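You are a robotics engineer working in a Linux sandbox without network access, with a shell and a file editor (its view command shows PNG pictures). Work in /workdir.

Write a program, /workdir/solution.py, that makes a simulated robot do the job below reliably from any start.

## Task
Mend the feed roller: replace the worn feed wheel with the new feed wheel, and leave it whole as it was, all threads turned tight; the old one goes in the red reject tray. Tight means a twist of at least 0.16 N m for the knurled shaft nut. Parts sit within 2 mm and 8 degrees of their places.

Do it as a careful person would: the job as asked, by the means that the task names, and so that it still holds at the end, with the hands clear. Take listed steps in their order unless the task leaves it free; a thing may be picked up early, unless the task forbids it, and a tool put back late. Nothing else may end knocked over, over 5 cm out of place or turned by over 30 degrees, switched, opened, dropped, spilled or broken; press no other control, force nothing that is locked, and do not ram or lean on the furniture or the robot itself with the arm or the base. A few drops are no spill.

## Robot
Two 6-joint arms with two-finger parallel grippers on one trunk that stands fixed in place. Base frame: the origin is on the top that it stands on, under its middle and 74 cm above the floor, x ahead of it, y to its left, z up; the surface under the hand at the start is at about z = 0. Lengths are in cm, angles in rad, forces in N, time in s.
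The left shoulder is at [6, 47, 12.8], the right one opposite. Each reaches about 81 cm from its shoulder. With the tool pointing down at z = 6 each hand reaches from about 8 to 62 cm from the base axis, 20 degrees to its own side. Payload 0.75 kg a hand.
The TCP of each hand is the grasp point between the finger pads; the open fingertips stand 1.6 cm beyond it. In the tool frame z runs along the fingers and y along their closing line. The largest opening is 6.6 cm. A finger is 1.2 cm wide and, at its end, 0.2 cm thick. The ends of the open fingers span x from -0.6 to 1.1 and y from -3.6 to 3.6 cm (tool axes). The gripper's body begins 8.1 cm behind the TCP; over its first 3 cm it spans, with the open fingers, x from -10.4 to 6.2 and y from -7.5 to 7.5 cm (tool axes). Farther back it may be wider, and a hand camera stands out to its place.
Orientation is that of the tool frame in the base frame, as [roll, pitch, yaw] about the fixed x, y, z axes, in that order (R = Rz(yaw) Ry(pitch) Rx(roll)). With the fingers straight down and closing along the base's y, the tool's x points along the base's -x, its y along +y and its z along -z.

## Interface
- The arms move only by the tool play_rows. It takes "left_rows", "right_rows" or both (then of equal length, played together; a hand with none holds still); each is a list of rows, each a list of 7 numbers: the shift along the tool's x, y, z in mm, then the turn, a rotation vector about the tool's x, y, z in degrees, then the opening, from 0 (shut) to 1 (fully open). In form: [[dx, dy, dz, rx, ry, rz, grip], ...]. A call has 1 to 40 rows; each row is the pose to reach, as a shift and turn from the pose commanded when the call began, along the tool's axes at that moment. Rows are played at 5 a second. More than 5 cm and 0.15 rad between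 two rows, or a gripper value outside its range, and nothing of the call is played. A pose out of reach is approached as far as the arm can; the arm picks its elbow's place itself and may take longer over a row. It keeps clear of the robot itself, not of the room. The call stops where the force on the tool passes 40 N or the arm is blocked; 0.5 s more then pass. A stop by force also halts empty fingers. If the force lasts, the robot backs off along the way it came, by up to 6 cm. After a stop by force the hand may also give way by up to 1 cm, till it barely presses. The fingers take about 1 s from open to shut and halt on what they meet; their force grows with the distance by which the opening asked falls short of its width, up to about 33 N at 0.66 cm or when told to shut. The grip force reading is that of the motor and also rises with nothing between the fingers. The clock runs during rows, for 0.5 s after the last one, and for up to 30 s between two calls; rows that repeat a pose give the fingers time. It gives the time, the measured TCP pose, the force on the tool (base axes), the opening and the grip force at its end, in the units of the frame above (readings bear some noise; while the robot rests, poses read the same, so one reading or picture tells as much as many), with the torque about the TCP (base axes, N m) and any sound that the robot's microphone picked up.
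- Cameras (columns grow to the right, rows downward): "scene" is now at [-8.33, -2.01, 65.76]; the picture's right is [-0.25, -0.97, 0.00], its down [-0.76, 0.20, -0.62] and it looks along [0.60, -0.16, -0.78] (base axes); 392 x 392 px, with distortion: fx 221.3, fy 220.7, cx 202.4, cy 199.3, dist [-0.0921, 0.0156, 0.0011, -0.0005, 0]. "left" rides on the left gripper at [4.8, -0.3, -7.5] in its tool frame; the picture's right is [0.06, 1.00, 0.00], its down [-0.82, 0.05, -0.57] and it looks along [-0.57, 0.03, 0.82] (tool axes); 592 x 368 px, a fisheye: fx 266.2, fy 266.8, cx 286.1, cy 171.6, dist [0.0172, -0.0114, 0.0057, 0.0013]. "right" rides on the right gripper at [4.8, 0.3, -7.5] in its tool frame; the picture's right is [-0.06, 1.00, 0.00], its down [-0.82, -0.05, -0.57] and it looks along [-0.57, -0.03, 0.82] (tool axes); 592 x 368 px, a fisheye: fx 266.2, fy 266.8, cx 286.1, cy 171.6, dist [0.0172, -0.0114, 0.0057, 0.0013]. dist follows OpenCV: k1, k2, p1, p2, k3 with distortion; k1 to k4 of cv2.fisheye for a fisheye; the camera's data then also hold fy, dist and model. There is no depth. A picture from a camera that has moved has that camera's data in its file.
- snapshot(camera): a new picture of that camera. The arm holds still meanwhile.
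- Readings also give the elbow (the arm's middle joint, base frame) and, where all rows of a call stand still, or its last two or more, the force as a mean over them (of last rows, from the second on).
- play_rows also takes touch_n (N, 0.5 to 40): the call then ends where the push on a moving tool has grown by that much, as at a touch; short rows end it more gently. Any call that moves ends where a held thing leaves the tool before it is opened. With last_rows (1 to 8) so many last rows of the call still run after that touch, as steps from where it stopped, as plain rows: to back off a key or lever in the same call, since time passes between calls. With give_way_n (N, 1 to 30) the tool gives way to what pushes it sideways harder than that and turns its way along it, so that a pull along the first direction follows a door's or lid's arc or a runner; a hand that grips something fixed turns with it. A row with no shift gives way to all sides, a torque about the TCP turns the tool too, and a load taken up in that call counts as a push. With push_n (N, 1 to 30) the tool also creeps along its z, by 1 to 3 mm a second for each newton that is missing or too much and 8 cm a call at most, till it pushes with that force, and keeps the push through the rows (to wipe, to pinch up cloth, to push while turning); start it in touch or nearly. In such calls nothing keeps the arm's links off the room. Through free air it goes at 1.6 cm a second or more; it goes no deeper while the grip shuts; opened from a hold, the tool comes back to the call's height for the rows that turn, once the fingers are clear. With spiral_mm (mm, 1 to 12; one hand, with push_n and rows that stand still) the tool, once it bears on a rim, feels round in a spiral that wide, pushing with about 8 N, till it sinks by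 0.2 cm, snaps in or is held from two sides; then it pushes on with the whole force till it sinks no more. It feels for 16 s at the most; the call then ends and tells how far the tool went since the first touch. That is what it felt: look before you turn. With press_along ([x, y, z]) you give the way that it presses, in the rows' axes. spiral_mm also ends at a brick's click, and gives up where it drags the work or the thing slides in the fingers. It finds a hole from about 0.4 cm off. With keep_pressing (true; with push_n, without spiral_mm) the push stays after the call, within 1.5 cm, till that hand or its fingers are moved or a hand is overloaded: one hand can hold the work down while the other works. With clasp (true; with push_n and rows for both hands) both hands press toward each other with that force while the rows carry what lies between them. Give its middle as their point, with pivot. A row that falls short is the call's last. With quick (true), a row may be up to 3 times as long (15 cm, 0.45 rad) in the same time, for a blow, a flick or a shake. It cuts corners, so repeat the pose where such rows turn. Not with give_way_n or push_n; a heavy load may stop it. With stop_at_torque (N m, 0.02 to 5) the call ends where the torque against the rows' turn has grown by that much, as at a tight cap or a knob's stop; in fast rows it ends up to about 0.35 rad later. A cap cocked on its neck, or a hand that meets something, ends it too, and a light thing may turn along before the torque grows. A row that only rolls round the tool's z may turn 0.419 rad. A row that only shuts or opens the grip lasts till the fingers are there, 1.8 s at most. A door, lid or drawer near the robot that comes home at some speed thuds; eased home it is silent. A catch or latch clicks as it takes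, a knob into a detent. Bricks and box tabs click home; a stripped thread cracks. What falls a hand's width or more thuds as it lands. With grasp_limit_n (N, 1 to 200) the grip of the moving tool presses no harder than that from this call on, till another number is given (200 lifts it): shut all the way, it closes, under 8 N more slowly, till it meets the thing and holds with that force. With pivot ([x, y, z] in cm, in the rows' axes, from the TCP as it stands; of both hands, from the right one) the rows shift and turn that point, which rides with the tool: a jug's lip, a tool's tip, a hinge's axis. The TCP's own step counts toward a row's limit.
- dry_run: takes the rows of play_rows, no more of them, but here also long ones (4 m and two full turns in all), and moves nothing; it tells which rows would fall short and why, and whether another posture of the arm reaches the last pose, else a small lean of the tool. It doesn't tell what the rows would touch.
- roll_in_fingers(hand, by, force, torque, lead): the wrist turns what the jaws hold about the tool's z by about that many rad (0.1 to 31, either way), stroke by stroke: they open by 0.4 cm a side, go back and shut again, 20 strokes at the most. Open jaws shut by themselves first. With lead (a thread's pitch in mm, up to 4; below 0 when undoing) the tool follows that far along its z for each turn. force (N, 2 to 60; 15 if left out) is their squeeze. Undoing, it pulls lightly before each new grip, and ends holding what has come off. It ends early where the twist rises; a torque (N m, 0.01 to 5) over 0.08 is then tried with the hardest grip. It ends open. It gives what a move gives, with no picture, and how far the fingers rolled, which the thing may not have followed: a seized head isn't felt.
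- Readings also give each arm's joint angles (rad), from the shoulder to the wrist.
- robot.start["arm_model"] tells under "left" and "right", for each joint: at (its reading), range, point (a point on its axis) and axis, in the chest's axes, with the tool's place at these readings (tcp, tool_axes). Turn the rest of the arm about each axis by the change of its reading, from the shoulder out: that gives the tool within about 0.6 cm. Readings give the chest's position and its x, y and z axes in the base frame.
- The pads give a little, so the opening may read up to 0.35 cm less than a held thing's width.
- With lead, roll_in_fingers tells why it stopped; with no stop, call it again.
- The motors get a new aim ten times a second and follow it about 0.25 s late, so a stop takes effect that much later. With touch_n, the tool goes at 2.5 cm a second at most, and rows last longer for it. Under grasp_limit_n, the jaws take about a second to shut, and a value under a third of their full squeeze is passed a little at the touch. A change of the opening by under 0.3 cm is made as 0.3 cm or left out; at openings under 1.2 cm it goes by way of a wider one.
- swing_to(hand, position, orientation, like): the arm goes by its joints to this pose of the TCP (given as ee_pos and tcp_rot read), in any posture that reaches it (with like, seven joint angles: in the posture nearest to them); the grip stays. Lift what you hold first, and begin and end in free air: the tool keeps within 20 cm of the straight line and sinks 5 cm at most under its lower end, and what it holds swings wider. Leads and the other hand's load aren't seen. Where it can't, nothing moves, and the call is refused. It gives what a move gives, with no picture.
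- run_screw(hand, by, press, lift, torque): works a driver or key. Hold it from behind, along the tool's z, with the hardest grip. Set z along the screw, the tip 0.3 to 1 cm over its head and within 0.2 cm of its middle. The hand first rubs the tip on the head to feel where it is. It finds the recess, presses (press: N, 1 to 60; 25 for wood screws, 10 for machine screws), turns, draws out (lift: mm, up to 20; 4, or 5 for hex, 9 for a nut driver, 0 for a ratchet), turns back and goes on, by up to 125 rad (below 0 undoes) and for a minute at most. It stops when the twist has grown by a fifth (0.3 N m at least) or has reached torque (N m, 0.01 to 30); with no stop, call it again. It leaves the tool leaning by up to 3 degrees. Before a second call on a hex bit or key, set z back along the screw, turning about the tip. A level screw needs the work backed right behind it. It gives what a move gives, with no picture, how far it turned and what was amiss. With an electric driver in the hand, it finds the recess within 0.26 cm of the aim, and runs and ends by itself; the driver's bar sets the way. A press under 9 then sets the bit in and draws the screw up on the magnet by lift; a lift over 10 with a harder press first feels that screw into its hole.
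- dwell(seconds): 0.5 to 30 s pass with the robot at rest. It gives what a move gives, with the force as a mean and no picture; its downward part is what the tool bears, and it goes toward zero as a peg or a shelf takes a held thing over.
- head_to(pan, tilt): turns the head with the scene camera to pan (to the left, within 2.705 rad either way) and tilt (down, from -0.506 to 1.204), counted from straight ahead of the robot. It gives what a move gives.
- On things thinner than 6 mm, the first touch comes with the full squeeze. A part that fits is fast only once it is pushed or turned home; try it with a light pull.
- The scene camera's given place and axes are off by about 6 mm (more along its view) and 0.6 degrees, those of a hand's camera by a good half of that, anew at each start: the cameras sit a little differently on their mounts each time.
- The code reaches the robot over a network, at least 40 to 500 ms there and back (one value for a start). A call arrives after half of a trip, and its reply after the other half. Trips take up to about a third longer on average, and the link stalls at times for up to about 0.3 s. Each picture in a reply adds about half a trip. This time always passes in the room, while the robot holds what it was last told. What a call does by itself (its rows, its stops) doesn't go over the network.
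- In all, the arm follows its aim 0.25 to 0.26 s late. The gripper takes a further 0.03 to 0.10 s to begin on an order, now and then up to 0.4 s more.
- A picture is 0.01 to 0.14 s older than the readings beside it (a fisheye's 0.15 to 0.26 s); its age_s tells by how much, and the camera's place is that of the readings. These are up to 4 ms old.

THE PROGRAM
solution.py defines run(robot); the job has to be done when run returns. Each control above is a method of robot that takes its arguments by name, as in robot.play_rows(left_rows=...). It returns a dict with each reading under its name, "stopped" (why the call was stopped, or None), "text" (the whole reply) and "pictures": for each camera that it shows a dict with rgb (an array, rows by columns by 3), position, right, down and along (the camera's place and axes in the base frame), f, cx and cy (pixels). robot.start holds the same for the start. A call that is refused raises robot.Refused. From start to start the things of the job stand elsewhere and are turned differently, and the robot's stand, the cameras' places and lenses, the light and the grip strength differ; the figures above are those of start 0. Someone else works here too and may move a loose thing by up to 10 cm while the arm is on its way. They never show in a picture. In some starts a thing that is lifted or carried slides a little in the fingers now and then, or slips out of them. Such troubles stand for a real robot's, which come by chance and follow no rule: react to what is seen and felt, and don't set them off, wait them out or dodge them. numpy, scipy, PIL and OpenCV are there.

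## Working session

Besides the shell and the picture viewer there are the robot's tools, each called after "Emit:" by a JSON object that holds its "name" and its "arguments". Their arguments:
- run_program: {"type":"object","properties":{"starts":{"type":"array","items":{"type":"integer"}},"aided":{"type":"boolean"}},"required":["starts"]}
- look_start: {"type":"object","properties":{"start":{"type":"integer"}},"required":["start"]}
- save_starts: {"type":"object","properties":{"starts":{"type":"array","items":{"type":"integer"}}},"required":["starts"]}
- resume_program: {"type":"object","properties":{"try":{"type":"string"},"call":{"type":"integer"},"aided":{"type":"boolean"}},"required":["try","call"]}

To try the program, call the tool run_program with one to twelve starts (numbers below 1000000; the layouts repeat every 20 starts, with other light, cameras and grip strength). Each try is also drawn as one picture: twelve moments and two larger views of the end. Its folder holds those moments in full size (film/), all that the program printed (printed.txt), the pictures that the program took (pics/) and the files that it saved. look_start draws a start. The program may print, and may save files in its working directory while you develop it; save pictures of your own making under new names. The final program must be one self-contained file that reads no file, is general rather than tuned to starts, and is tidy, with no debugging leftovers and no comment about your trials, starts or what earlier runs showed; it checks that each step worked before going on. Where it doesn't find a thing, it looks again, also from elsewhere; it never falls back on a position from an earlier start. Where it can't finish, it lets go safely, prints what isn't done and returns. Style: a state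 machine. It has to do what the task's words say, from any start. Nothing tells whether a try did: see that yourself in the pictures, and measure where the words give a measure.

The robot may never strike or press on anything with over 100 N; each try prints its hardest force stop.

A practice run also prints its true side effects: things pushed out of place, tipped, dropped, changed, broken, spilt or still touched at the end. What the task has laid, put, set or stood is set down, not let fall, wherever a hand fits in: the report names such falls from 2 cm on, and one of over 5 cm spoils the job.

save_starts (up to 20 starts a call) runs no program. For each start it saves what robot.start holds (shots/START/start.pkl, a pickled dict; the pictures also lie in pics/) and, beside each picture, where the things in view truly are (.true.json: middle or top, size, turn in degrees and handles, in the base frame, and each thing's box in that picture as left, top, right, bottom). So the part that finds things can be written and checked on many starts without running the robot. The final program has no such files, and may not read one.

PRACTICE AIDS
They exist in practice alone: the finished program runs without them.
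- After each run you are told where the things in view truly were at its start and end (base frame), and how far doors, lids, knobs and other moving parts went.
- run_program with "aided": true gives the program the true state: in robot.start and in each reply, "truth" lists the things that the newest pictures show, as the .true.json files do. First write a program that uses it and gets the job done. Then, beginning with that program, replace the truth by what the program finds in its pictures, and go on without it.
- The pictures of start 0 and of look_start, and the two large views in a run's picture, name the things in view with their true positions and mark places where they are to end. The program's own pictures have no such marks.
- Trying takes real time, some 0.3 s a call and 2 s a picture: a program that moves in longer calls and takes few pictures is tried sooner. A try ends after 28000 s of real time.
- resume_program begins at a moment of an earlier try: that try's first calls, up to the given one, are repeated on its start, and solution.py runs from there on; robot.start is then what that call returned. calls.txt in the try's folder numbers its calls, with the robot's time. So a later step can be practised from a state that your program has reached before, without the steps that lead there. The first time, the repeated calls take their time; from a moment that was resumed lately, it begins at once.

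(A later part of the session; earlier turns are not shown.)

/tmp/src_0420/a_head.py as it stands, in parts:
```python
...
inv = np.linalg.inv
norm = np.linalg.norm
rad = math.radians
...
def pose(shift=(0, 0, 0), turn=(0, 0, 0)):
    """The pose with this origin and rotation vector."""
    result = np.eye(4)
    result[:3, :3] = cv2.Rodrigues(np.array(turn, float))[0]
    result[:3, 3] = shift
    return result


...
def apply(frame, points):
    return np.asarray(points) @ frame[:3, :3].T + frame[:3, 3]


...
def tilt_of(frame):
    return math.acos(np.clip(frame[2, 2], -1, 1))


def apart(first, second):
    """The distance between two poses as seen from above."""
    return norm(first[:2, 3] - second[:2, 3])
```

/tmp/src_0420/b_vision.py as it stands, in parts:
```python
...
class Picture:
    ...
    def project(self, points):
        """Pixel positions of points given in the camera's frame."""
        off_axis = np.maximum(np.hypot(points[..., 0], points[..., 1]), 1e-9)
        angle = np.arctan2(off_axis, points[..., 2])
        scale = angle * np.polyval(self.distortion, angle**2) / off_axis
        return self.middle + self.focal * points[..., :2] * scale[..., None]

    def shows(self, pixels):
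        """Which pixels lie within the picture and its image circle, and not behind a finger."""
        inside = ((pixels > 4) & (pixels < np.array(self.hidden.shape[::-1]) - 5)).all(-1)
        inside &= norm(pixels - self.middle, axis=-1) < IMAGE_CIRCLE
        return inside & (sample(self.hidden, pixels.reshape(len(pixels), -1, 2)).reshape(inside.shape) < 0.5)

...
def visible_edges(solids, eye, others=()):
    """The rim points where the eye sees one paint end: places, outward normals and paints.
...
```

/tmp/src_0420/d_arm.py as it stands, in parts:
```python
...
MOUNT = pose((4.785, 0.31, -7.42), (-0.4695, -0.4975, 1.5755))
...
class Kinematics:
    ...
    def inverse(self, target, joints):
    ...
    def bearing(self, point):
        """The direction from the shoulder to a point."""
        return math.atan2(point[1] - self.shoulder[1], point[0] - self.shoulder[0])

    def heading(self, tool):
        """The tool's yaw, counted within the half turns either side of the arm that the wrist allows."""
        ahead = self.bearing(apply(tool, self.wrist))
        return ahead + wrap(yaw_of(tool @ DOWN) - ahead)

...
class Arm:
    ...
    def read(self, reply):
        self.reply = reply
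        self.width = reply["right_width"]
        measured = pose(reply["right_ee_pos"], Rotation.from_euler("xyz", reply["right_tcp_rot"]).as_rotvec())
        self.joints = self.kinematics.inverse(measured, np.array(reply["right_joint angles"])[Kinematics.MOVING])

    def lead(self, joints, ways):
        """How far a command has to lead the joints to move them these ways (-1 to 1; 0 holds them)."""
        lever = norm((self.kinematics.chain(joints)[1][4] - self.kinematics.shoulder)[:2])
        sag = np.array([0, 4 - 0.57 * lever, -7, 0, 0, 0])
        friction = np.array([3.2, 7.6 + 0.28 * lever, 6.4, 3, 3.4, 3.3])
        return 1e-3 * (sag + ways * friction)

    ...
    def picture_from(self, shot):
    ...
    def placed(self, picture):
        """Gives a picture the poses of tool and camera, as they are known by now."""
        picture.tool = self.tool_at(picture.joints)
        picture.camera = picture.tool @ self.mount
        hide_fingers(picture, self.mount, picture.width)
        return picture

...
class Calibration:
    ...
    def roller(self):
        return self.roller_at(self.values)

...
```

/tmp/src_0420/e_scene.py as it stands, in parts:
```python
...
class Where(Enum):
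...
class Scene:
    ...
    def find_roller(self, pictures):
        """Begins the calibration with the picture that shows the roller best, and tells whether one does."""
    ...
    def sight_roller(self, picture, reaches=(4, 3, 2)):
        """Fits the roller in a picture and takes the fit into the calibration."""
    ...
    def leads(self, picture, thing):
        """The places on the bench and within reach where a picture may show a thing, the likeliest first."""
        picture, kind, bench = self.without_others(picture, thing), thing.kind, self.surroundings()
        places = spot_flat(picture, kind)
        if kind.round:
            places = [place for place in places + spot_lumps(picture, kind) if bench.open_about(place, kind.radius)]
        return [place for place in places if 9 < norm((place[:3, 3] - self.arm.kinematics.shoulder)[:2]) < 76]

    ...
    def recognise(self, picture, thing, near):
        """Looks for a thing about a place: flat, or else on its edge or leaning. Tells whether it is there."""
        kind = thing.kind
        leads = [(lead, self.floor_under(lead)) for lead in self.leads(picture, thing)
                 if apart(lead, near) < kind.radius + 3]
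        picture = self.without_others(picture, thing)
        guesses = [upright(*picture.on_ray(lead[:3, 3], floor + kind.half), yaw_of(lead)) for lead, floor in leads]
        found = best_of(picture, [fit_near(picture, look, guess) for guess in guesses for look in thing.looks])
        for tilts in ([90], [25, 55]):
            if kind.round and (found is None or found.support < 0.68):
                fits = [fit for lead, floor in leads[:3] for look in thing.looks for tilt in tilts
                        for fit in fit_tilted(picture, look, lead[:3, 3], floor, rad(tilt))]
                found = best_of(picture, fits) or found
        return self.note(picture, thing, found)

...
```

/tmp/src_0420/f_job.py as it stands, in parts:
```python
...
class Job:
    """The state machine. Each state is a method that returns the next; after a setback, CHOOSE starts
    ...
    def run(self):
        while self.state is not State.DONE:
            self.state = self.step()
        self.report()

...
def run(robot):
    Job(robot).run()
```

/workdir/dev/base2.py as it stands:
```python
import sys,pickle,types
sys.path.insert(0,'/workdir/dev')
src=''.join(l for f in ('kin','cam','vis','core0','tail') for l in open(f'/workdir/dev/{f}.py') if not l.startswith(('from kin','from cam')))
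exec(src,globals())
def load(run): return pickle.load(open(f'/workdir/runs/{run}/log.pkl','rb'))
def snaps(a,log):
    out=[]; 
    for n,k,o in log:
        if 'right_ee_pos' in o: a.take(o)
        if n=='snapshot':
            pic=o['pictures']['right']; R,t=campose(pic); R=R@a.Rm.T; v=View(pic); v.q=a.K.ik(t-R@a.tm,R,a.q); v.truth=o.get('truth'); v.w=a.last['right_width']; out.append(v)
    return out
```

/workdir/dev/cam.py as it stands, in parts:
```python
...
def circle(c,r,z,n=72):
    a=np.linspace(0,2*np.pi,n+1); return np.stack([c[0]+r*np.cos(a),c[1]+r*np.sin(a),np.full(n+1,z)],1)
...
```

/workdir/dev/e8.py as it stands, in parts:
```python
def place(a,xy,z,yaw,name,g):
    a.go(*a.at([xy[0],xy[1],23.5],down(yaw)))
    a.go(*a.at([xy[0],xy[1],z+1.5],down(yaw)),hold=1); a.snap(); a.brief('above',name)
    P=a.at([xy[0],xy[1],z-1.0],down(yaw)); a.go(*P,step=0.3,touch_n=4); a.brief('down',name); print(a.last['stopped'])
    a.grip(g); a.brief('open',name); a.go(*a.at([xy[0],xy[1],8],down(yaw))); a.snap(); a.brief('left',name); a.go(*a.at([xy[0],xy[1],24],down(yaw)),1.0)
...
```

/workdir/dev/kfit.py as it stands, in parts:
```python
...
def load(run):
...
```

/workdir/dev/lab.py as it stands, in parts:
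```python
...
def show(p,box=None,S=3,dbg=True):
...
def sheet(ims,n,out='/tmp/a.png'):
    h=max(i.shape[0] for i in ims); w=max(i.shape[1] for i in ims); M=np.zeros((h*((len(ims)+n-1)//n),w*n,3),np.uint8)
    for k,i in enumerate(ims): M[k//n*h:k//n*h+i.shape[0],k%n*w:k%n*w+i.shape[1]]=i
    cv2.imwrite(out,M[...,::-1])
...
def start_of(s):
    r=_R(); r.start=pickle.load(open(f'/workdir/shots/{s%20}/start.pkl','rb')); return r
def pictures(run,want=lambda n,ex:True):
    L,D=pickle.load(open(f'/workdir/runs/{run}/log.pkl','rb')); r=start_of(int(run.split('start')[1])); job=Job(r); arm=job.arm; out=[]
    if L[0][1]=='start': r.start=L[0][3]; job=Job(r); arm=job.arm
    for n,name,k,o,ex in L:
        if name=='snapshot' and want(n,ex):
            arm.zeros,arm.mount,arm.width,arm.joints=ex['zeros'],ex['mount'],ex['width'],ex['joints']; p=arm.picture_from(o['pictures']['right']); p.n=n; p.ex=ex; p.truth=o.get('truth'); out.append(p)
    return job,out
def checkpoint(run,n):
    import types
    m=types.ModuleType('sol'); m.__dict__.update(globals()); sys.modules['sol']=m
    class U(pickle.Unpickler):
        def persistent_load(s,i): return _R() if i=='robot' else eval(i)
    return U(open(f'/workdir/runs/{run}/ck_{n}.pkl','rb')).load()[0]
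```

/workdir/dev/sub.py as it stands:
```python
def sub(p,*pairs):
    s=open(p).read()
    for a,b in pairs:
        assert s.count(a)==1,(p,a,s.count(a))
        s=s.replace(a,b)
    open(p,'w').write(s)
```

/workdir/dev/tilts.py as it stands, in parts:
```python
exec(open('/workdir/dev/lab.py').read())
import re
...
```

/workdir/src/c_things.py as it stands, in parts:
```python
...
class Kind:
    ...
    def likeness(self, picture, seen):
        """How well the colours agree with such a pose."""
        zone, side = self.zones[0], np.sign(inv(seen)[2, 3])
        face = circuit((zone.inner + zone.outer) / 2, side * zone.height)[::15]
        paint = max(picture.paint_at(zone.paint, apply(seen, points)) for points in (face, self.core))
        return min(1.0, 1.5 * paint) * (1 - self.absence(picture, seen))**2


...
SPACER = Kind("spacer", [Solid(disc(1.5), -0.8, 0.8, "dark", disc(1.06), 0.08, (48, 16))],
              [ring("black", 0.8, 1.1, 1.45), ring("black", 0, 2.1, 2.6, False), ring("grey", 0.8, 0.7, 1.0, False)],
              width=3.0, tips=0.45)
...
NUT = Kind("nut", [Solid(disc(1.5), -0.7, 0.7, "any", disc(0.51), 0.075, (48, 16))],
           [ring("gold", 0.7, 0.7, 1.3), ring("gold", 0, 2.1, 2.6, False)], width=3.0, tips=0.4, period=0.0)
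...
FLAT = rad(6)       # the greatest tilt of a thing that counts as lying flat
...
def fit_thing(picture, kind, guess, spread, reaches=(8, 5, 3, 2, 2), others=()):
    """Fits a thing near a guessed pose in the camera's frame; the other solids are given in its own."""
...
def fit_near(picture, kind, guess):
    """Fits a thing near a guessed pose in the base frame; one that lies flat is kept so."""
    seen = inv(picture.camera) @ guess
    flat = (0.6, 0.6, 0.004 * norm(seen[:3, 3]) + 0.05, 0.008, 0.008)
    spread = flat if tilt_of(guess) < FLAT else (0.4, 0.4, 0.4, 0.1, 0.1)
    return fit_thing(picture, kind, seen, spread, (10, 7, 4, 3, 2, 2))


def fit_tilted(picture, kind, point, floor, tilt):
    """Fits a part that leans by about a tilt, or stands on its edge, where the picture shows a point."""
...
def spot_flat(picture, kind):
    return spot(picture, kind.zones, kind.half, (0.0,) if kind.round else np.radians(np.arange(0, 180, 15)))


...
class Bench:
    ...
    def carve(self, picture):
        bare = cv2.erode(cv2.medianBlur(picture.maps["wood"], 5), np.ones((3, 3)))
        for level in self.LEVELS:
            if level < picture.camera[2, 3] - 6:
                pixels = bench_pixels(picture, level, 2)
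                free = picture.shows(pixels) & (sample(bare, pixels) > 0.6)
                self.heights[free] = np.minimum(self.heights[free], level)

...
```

View /tmp/a.png

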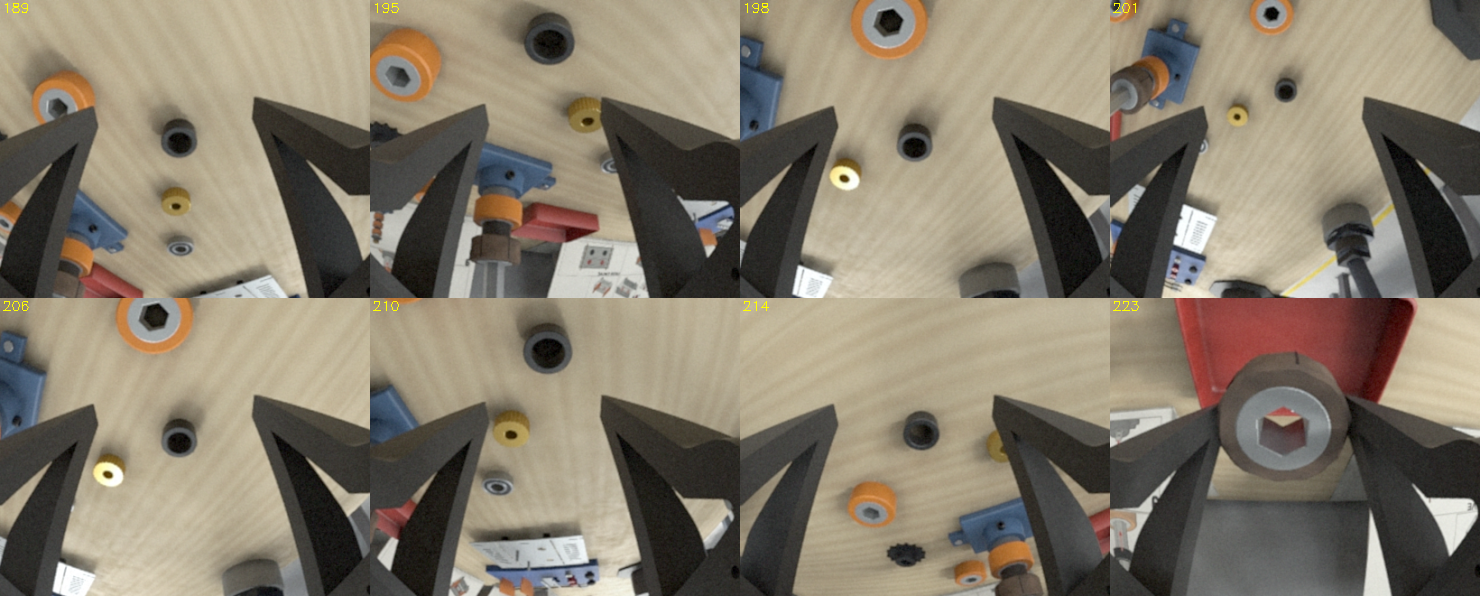

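```bash
cd /workdir && cat >> dev/lab.py <<'E'
def replay(run):
    """Calibrates from a plain try's pictures; returns job and {number: picture}."""
    import json
    job=Job(start_of(int(run.split('start')[1]))); arm=job.arm; P={}
    for f in sorted(glob.glob(f'/workdir/runs/{run}/pics/*_right.png')):
        s=json.load(open(f[:-4]+'.json')); s={k:np.array(v) if isinstance(v,list) else v for k,v in s.items()}; s['rgb']=cv2.imread(f)[...,::-1]
        C=pose(s["position"],Rotation.from_matrix(np.transpose([s["right"],s["down"],s["along"]])).as_rotvec())@inv(MOUNT)
        a=job.kinematics.bearing(apply(C,job.kinematics.wrist)); arm.joints=job.kinematics.inverse(C,[a,0,1.3,0,1.8,a-job.kinematics.heading(C)])
        P[int(f.split('/')[-1][:3])]=arm.picture_from(s)
    L=list(P.values()); sc=job.scene; sc.find_roller(L[:5]); k=0
    for p in L[5:12]: k+=sc.sight_roller(arm.placed(p),(24,16,10,6,3,2) if k<3 else (10,6,3,2))
    for p in L: arm.placed(p)
    for p in L[:14]: sc.bench.carve(p)
    return job,P
E
cat runs/044_start1303/pics/189_right.json | head -c 500; echo; cat dev/tilts.py; cat > /tmp/q.py <<'E'
exec(open('/workdir/dev/lab.py').read())
job,P=replay('044_start1303'); sc=job.scene; print(sc.roller[:3,3],len(P),list(P)[:3])
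th=[t for t in sc.stack if t.kind is SPACER][1]; inner=best_of
def best_of(p,f):
    o=inner(p,f); top=sorted(f,key=lambda f:-f.count*f.support)[:2]
    print('   ',[f'{x.support:.2f}/{x.count}/L{x.kind.likeness(p,x.pose):.2f} t{math.degrees(tilt_of(p.camera@x.pose)):.0f} z{(p.camera@x.pose)[2,3]:.2f}' for x in top],o is not None); return o
ims=[]
for n in (189,198,206,214):
    p=P[n]; near=spot_flat(p,SPACER); near=min(near,key=lambda l:norm(p.project(apply(inv(p.camera),l[:3,3]))-(286,150))); print(n,near[:3,3]); th.place=near; th.where=Where.LOST
    print('  ->',sc.recognise(p,th,near),th.where,th.place[:3,3],round(math.degrees(tilt_of(th.place))))
E
python /tmp/q.py
```

```text
{"position": [17.15, -26.84, 18.12], "right": [-0.8485, 0.5279, -0.0368], "down": [0.4025, 0.689, 0.6027], "along": [0.3435, 0.4966, -0.7971], "f": 266.2, "cx": 286.1, "cy": 171.6, "fy": 266.8, "dist": [0.0172, -0.0114, 0.0057, 0.0013], "model": "fisheye", "age_s": 0.237}
exec(open('/workdir/dev/lab.py').read())
import re
from multiprocessing import Pool
def one(run):
    run=run.split('/')[-1]; out=[]
    cks=sorted(int(re.findall(r'ck_(\d+)',f)[0]) for f in glob.glob(f'/workdir/runs/{run}/ck_*.pkl'))
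    _,P=pictures(run,lambda n,ex:ex['state']=='SEARCH' and ex['part']!='reject tray'); seen=[]
    for p in P:
        job=checkpoint(run,max(c for c in cks if c<p.n)); sc=job.scene
        th=[t for t in sc.things if t.where is Where.LOST and t.kind.name==p.ex['part']]
        if not th: continue
        th=th[0]; kind=th.kind; key={'nut':'shaft nut','worn feed wheel':'worn'}.get(kind.name,kind.name)
        base=np.array([t['centre'] for t in p.truth if 'centre' in t and abs(t['centre'][2]-5.6)<.1 and 'wheel' in t['name']] or [[np.nan]*3])[0]
        for t in p.truth:
            if key in t['name'] and 'centre' in t and t['centre'][2]<3 and (kind is WORN_WHEEL or 'worn' not in t['name']):
                c=np.array(t['centre']); c=c if np.isnan(base[0]) else apply(sc.roller,c-base*(1,1,0)); near=upright(*c)
                if apart(near,p.tool)>9 or any(o is not th and o.lying and apart(o.place,near)<2 for o in sc.things): continue
                if any(norm(c-a)<1 and norm(p.tool[:3,3]-b)<2 for a,b in seen): continue
                seen.append((c,p.tool[:3,3]))
                ok=sc.recognise(p,th,near); tt=min(t['tilt'],180-t['tilt']); gt=math.degrees(tilt_of(th.place)); gt=min(gt,180-gt); e=norm(th.place[:3,3]-c)
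                out.append((tt,not ok or abs(gt-tt)>7 or e>0.5,f"{run[1:3]}_{run[9:]}:{p.n} {kind.name[:7]} T{t['tilt']} z{p.tool[2,3]:.0f} "+(f"t{gt:.0f} e{e:.1f} axis {math.degrees(math.atan2(th.place[1,2],th.place[0,2]))%180:.0f}" if ok else 'NONE')))
    return out
R=sum(Pool(2).map(one,[r for a in sys.argv[1:] for r in sorted(glob.glob(f'/workdir/runs/{a}_*'))],1),[])
for t,bad,r in sorted(R,key=lambda r:-r[0]):
    if t>6 or bad: print(r,'<<' if bad else '')
print(len(R))
[ 38.386 -13.787   0.   ] 49 [0, 5, 10]
189 [ 21.75 -18.     0.8 ]
    ['0.23/13/L0.72 t0 z0.78', '0.21/12/L0.70 t0 z0.79'] False
    [] False
    ['0.68/27/L0.95 t44 z1.91'] True
  -> True Where.ASTRAY [ 21.728 -18.385   1.912] 44
198 [ 22.  -18.    0.8]
    ['0.33/19/L0.84 t0 z0.78', '0.33/19/L0.82 t0 z0.79'] False
    [] False
    [] False
  -> False Where.LOST [ 22.  -18.    0.8] 0
206 [ 22.  -18.    0.8]
    ['0.32/18/L0.87 t0 z0.79', '0.30/17/L0.88 t0 z0.78'] False
    [] False
    ['0.62/26/L0.72 t43 z1.70'] True
  -> True Where.ASTRAY [ 22.285 -18.2     1.704] 43
214 [ 21.75 -17.75   0.8 ]
    ['0.79/46/L0.98 t0 z0.74', '0.79/46/L0.98 t0 z0.73'] True
  -> True Where.BENCH [ 21.883 -17.881   0.739] 0
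```

```bash
cd /workdir && cat > /tmp/q.py <<'E'
exec(open('/workdir/dev/lab.py').read())
job,P=replay('044_start1303'); sc=job.scene; ims=[]
for n in (189,198,206,214):
    p=P[n]; near=spot_flat(p,SPACER); near=min(near,key=lambda l:norm(p.project(apply(inv(p.camera),l[:3,3]))-(286,150)))
    f=fit_near(p,SPACER,near); g=fit_thing(p,SPACER,inv(p.camera)@near,(0.6,0.6,1,0.008,0.008),(10,7,4,3,2,2)); h=fit_thing(p,SPACER,inv(p.camera)@near,(0.3,0.3,0.1,0.008,0.008),(4,3,2,2))
    print(n,f'{f.support:.2f} free z {g.support:.2f}',(p.camera@g.pose)[:3,3],f'short reach {h.support:.2f}',(p.camera@h.pose)[:3,3],(p.camera@f.pose)[:3,3])
    pts,nrm,pa=visible_edges(SPACER.solids,inv(f.pose)[:3,3]); px=p.project(apply(f.pose,pts)); c=px.mean(0).astype(int); S=6
    im=show(p,S=S,dbg=False)
    for q in px: cv2.circle(im,tuple(np.int32((q+.5)*S)),2,(0,255,0),-1)
    ims.append(im[(c[1]-30)*S:(c[1]+30)*S,(c[0]-30)*S:(c[0]+30)*S])
sheet(ims,4)
E
python /tmp/q.py
```

```text
189 0.23 free z 0.25 [ 22.065 -18.036   0.398] short reach 0.82 [ 21.895 -17.831   0.761] [ 21.996 -18.252   0.783]
198 0.33 free z 0.23 [ 21.883 -17.566  -0.101] short reach 0.81 [ 21.888 -17.829   0.793] [ 22.097 -18.172   0.782]
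206 0.30 free z 0.23 [ 21.852 -17.6    -0.045] short reach 0.81 [ 21.851 -17.817   0.78 ] [ 22.039 -18.186   0.783]
214 0.79 free z 0.79 [ 21.919 -17.895   0.671] short reach 0.79 [ 21.871 -17.876   0.761] [ 21.883 -17.881   0.739]
```

View /tmp/a.png

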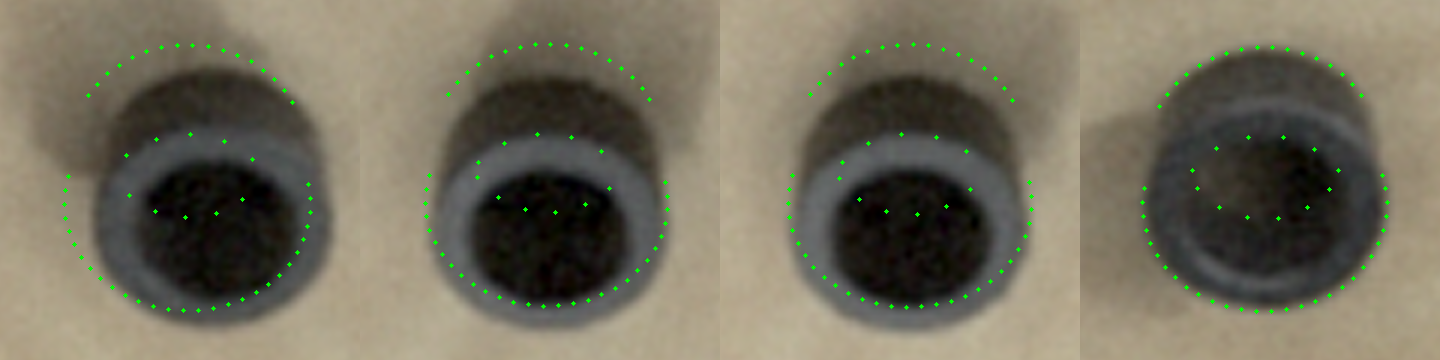

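```bash
cd /workdir && cat > dev/flats.py <<'E'
exec(open('/workdir/dev/lab.py').read())
import re
from multiprocessing import Pool
def one(run):
    run=run.split('/')[-1]; out=[]
    cks=sorted(int(re.findall(r'ck_(\d+)',f)[0]) for f in glob.glob(f'/workdir/runs/{run}/ck_*.pkl'))
    _,P=pictures(run,lambda n,ex:ex['state'] in('FETCH','PARK') and ex['hold'] is None)
    for p in P:
        job=checkpoint(run,max(c for c in cks if c<p.n)); sc=job.scene; nxt=checkpoint(run,min(c for c in cks if c>=p.n)); th=job.thing
        if p.ex['state']=='PARK': i=sc.things.index(th); ref=nxt.scene.things[i]
        else:
            m=[t for t in sc.things if t.kind.name==p.ex['part'] and t.where is Where.BENCH]
            if not m: continue
            th=ref=min(m,key=lambda t:apart(t.place,p.tool))
        if ref.where is not Where.BENCH: continue
        for o in [th]+[t for t in sc.things if t is not th and t.where is Where.BENCH and t.kind in(SPACER,) and apart(t.place,p.tool)<12]:
            near=(ref if o is th else o).place.copy(); px=p.project(apply(inv(p.camera),near[:3,3]+np.array([[0,0,0],[2,0,0],[-2,0,0],[0,2,0],[0,-2,0]])))
            if not p.shows(px).all(): continue
            w=o.where; o.where=Where.LOST; o.place=near; ok=sc.recognise(p,o,near)
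            r='none' if not ok else 'tilt' if tilt_of(o.place)>FLAT else 'off' if apart(o.place,near)>0.5 else 'ok'
            out.append((o.kind.name,r,f'{run[9:]}:{p.n}')); o.place,o.where=near,w
    return out
R=sum(Pool(2).map(one,[r for a in sys.argv[1:] for r in sorted(glob.glob(f'/workdir/runs/{a}_*'))],1),[])
print(sorted(Counter((k,r) for k,r,_ in R).items())); print([x for x in R if x[1]!='ok'])
E
time python dev/flats.py 042 043
cat > /tmp/e.py <<'E'
exec(open('/workdir/dev/sub.py').read())
sub('/workdir/src/c_things.py',
('''    """Fits a thing near a guessed pose in the base frame; one that lies flat is kept so."""''',
'''    """Fits a thing near a guessed pose in the base frame; one that lies flat is kept so. The narrow search is
    for a shiny face, whose dark bore would draw the wide one off the rim."""'''),
('''    return fit_thing(picture, kind, seen, spread, (10, 7, 4, 3, 2, 2))
''','''    fits = [fit_thing(picture, kind, seen, spread, reaches) for reaches in ((10, 7, 4, 3, 2, 2), (4, 3, 2, 2))]
    return max(fits, key=lambda fit: fit.count)
'''))
E
python /tmp/e.py; time python dev/flats.py 042 043; python dev/tilts.py 037 038 > /tmp/t1.txt; grep -c . /tmp/t1.txt; grep '<<' /tmp/t1.txt | paste - - -
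```

```text
[(('bearing', 'ok'), 42), (('feed wheel', 'ok'), 61), (('nut', 'ok'), 38), (('nut', 'tilt'), 4), (('spacer', 'ok'), 43), (('spacer', 'tilt'), 1), (('sprocket', 'ok'), 40)]
[('nut', 'tilt', '204:319'), ('nut', 'tilt', '206:312'), ('nut', 'tilt', '209:338'), ('nut', 'tilt', '212:315'), ('spacer', 'tilt', '218:157')]
[(('bearing', 'ok'), 42), (('feed wheel', 'ok'), 61), (('nut', 'ok'), 38), (('nut', 'tilt'), 4), (('spacer', 'ok'), 43), (('spacer', 'tilt'), 1), (('sprocket', 'ok'), 40)]
[('nut', 'tilt', '204:319'), ('nut', 'tilt', '206:312'), ('nut', 'tilt', '209:338'), ('nut', 'tilt', '212:315'), ('spacer', 'tilt', '218:157')]
27
38_48:190 spacer T90 z11 NONE <<	38_48:215 spacer T90 z11 t75 e0.7 axis 67 <<	38_48:256 spacer T90 z11 NONE <<
38_48:259 spacer T90 z24 t78 e0.1 axis 75 <<	38_48:288 spacer T90 z11 NONE <<	38_47:201 bearing T148 z15 t0 e0.7 axis 0 <<
38_47:204 bearing T148 z24 t0 e0.8 axis 0 <<	37_29:144 nut T0 z23 NONE <<	
real	0m33.526s
user	1m3.860s
sys	0m1.785s

real	0m37.484s
user	1m12.410s
sys	0m1.336s
```

```bash
cd /workdir && cat > /tmp/e.py <<'E'
exec(open('/workdir/dev/sub.py').read())
sub('/workdir/src/e_scene.py',
('''        found = best_of(picture, [fit_near(picture, look, guess) for guess in guesses for look in thing.looks])
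''','''        fits = [fit_near(picture, look, guess) for guess in guesses for look in thing.looks]
        found = best_of(picture, fits)
'''),
('''                fits = [fit for lead, floor in leads[:3] for look in thing.looks for tilt in tilts
                        for fit in fit_tilted(picture, look, lead[:3, 3], floor, rad(tilt))]
                found = best_of(picture, fits) or found
''','''                fits += [fit for lead, floor in leads[:3] for look in thing.looks for tilt in tilts
                         for fit in fit_tilted(picture, look, lead[:3, 3], floor, rad(tilt))]
                found = best_of(picture, fits)
'''))
E
python /tmp/e.py; python dev/flats.py 042 043; python dev/tilts.py 037 038 > /tmp/t2.txt; diff /tmp/t1.txt /tmp/t2.txt
```

```text
[(('bearing', 'ok'), 42), (('feed wheel', 'ok'), 61), (('nut', 'ok'), 38), (('nut', 'tilt'), 4), (('spacer', 'ok'), 43), (('spacer', 'tilt'), 1), (('sprocket', 'ok'), 40)]
[('nut', 'tilt', '204:319'), ('nut', 'tilt', '206:312'), ('nut', 'tilt', '209:338'), ('nut', 'tilt', '212:315'), ('spacer', 'tilt', '218:157')]
```

```bash
cd /workdir && cat > /tmp/q.py <<'E'
exec(open('/workdir/dev/lab.py').read())
import re
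inner=best_of; ims=[]
def best_of(p,f):
    o=inner(p,f); top=sorted(f,key=lambda f:-f.count*f.support)[:1]
    print('   ',*[f'{x.support:.2f}/{x.count}/L{x.kind.likeness(p,x.pose):.2f} t{math.degrees(tilt_of(p.camera@x.pose)):.0f} z{(p.camera@x.pose)[2,3]:.2f}' for x in top],end=' |'); F.append((top,p)); return o
for run,n,kind in [('042_start204',319,NUT),('042_start206',312,NUT),('042_start209',338,NUT),('043_start212',315,NUT),('043_start218',157,SPACER)]:
    cks=sorted(int(re.findall(r'ck_(\d+)',f)[0]) for f in glob.glob(f'/workdir/runs/{run}/ck_*.pkl'))
    p=pictures(run,lambda m,ex:m==n)[1][0]; job=checkpoint(run,max(c for c in cks if c<n) if kind is NUT else min(c for c in cks if c>=n)); th=[t for t in job.scene.things if t.kind is kind][-1]; F=[]
    th.where=Where.LOST; job.scene.recognise(p,th,th.place); print()
    f=F[0][0][0]; pts,nrm,pa=visible_edges(kind.solids,inv(f.pose)[:3,3]); px=p.project(apply(f.pose,pts)); c=px.mean(0).astype(int); S=4
    im=show(p,S=S,dbg=False)
    for q in px: cv2.circle(im,tuple(np.int32((q+.5)*S)),1,(0,255,0),-1)
    ims.append(im[max(0,c[1]-35)*S:(c[1]+35)*S,(c[0]-35)*S:(c[0]+35)*S])
sheet(ims,5)
E
python /tmp/q.py
```

```text
    0.65/30/L1.00 t0 z0.65 |    0.65/30/L1.00 t0 z0.65 |    0.80/39/L1.00 t3 z0.36 |
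    0.66/29/L1.00 t0 z0.66 |    0.66/29/L1.00 t0 z0.66 |    0.73/37/L1.00 t6 z0.38 |
    0.61/27/L1.00 t0 z0.64 |    0.61/27/L1.00 t0 z0.64 |    0.76/38/L1.00 t6 z0.44 |
    0.55/23/L1.00 t0 z0.67 |    0.55/23/L1.00 t0 z0.67 |    0.70/30/L1.00 t15 z0.68 |
    0.64/32/L0.96 t0 z0.76 |    0.64/32/L0.96 t0 z0.76 |    0.68/39/L0.96 t7 z0.49 |
```

View /tmp/a.png

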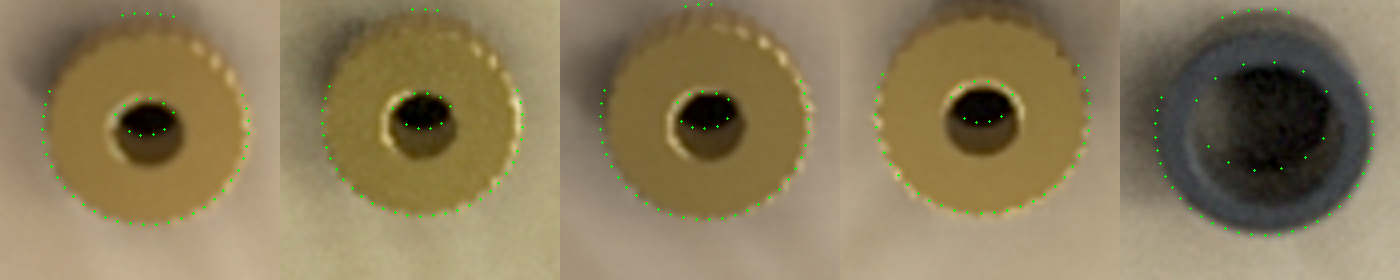

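```bash
cd /workdir; ls; ls src dev runs | head -120; wc -l solution.py src/*; cmp solution.py runs/044_start1301/solution.py && echo same; diff <(cat src/[a-y]_*.py) solution.py
```

```text
dev
pics
runs
shots
solution.py
src
start0
dev:
ba1.py
ba2.py
base.py
base2.py
cam.py
core0.py
e1.py
e2.py
e3.py
e4.py
e5.py
e6.py
e7.py
e8.py
e9.py
events.py
flats.py
fp.py
holds.py
kfit.py
kin.py
lab.py
leads.py
lg.py
mk.sh
mont.py
moves.py
reachmap.py
slips.py
stats.py
sub.py
tail.py
tilts.py
trk.py
vis.py
x_drop.py
z_dev.py

runs:
002_start0
003_start1
004_start0
004_start12
004_start5
005_start0
006_start0
007_start0
008_start0
009_start0
010_start0
011_start0
012_start0
013_start0
014_start0
015_start0
016_start0
016_start1
017_start0
017_start20
017_start40
017_start60
018_start0
019_start0
020_start0
021_start21
021_start22
021_start23
021_start24
021_start25
021_start26
021_start27
021_start28
021_start29
021_start30
021_start31
021_start33
022_start28
023_start25
023_start27
023_start29
023_start31
023_start32
023_start34
024_start27
025_start100
025_start101
025_start102
025_start103
025_start104
025_start106
025_start108
025_start110
025_start113
025_start115
025_start116
025_start117
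026_start27
027_start104
028_start104
029_start104
030_start27
031_start27
032_start104
033_start104
034_start104
035_start105
035_start107
035_start109
035_start111
035_start112
035_start114
035_start118
035_start119
035_start120
035_start121
035_start138
035_start139
036_start105
036_start111
  1815 solution.py
    76 src/a_head.py
   248 src/b_vision.py
   310 src/c_things.py
   359 src/d_arm.py
   251 src/e_scene.py
   574 src/f_job.py
  3633 total
same
502,503c502
<     """Fits a thing near a guessed pose in the base frame; one that lies flat is kept so. The narrow search is
<     for a shiny face, whose dark bore would draw the wide one off the rim."""
---
>     """Fits a thing near a guessed pose in the base frame; one that lies flat is kept so."""
507,508c506
<     fits = [fit_thing(picture, kind, seen, spread, reaches) for reaches in ((10, 7, 4, 3, 2, 2), (4, 3, 2, 2))]
<     return max(fits, key=lambda fit: fit.count)
---
>     return fit_thing(picture, kind, seen, spread, (10, 7, 4, 3, 2, 2))
1181,1182c1179
<         fits = [fit_near(picture, look, guess) for guess in guesses for look in thing.looks]
<         found = best_of(picture, fits)
---
>         found = best_of(picture, [fit_near(picture, look, guess) for guess in guesses for look in thing.looks])
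1185,1187c1182,1184
<                 fits += [fit for lead, floor in leads[:3] for look in thing.looks for tilt in tilts
<                          for fit in fit_tilted(picture, look, lead[:3, 3], floor, rad(tilt))]
<                 found = best_of(picture, fits)
---
>                 fits = [fit for lead, floor in leads[:3] for look in thing.looks for tilt in tilts
>                         for fit in fit_tilted(picture, look, lead[:3, 3], floor, rad(tilt))]
>                 found = best_of(picture, fits) or found
```

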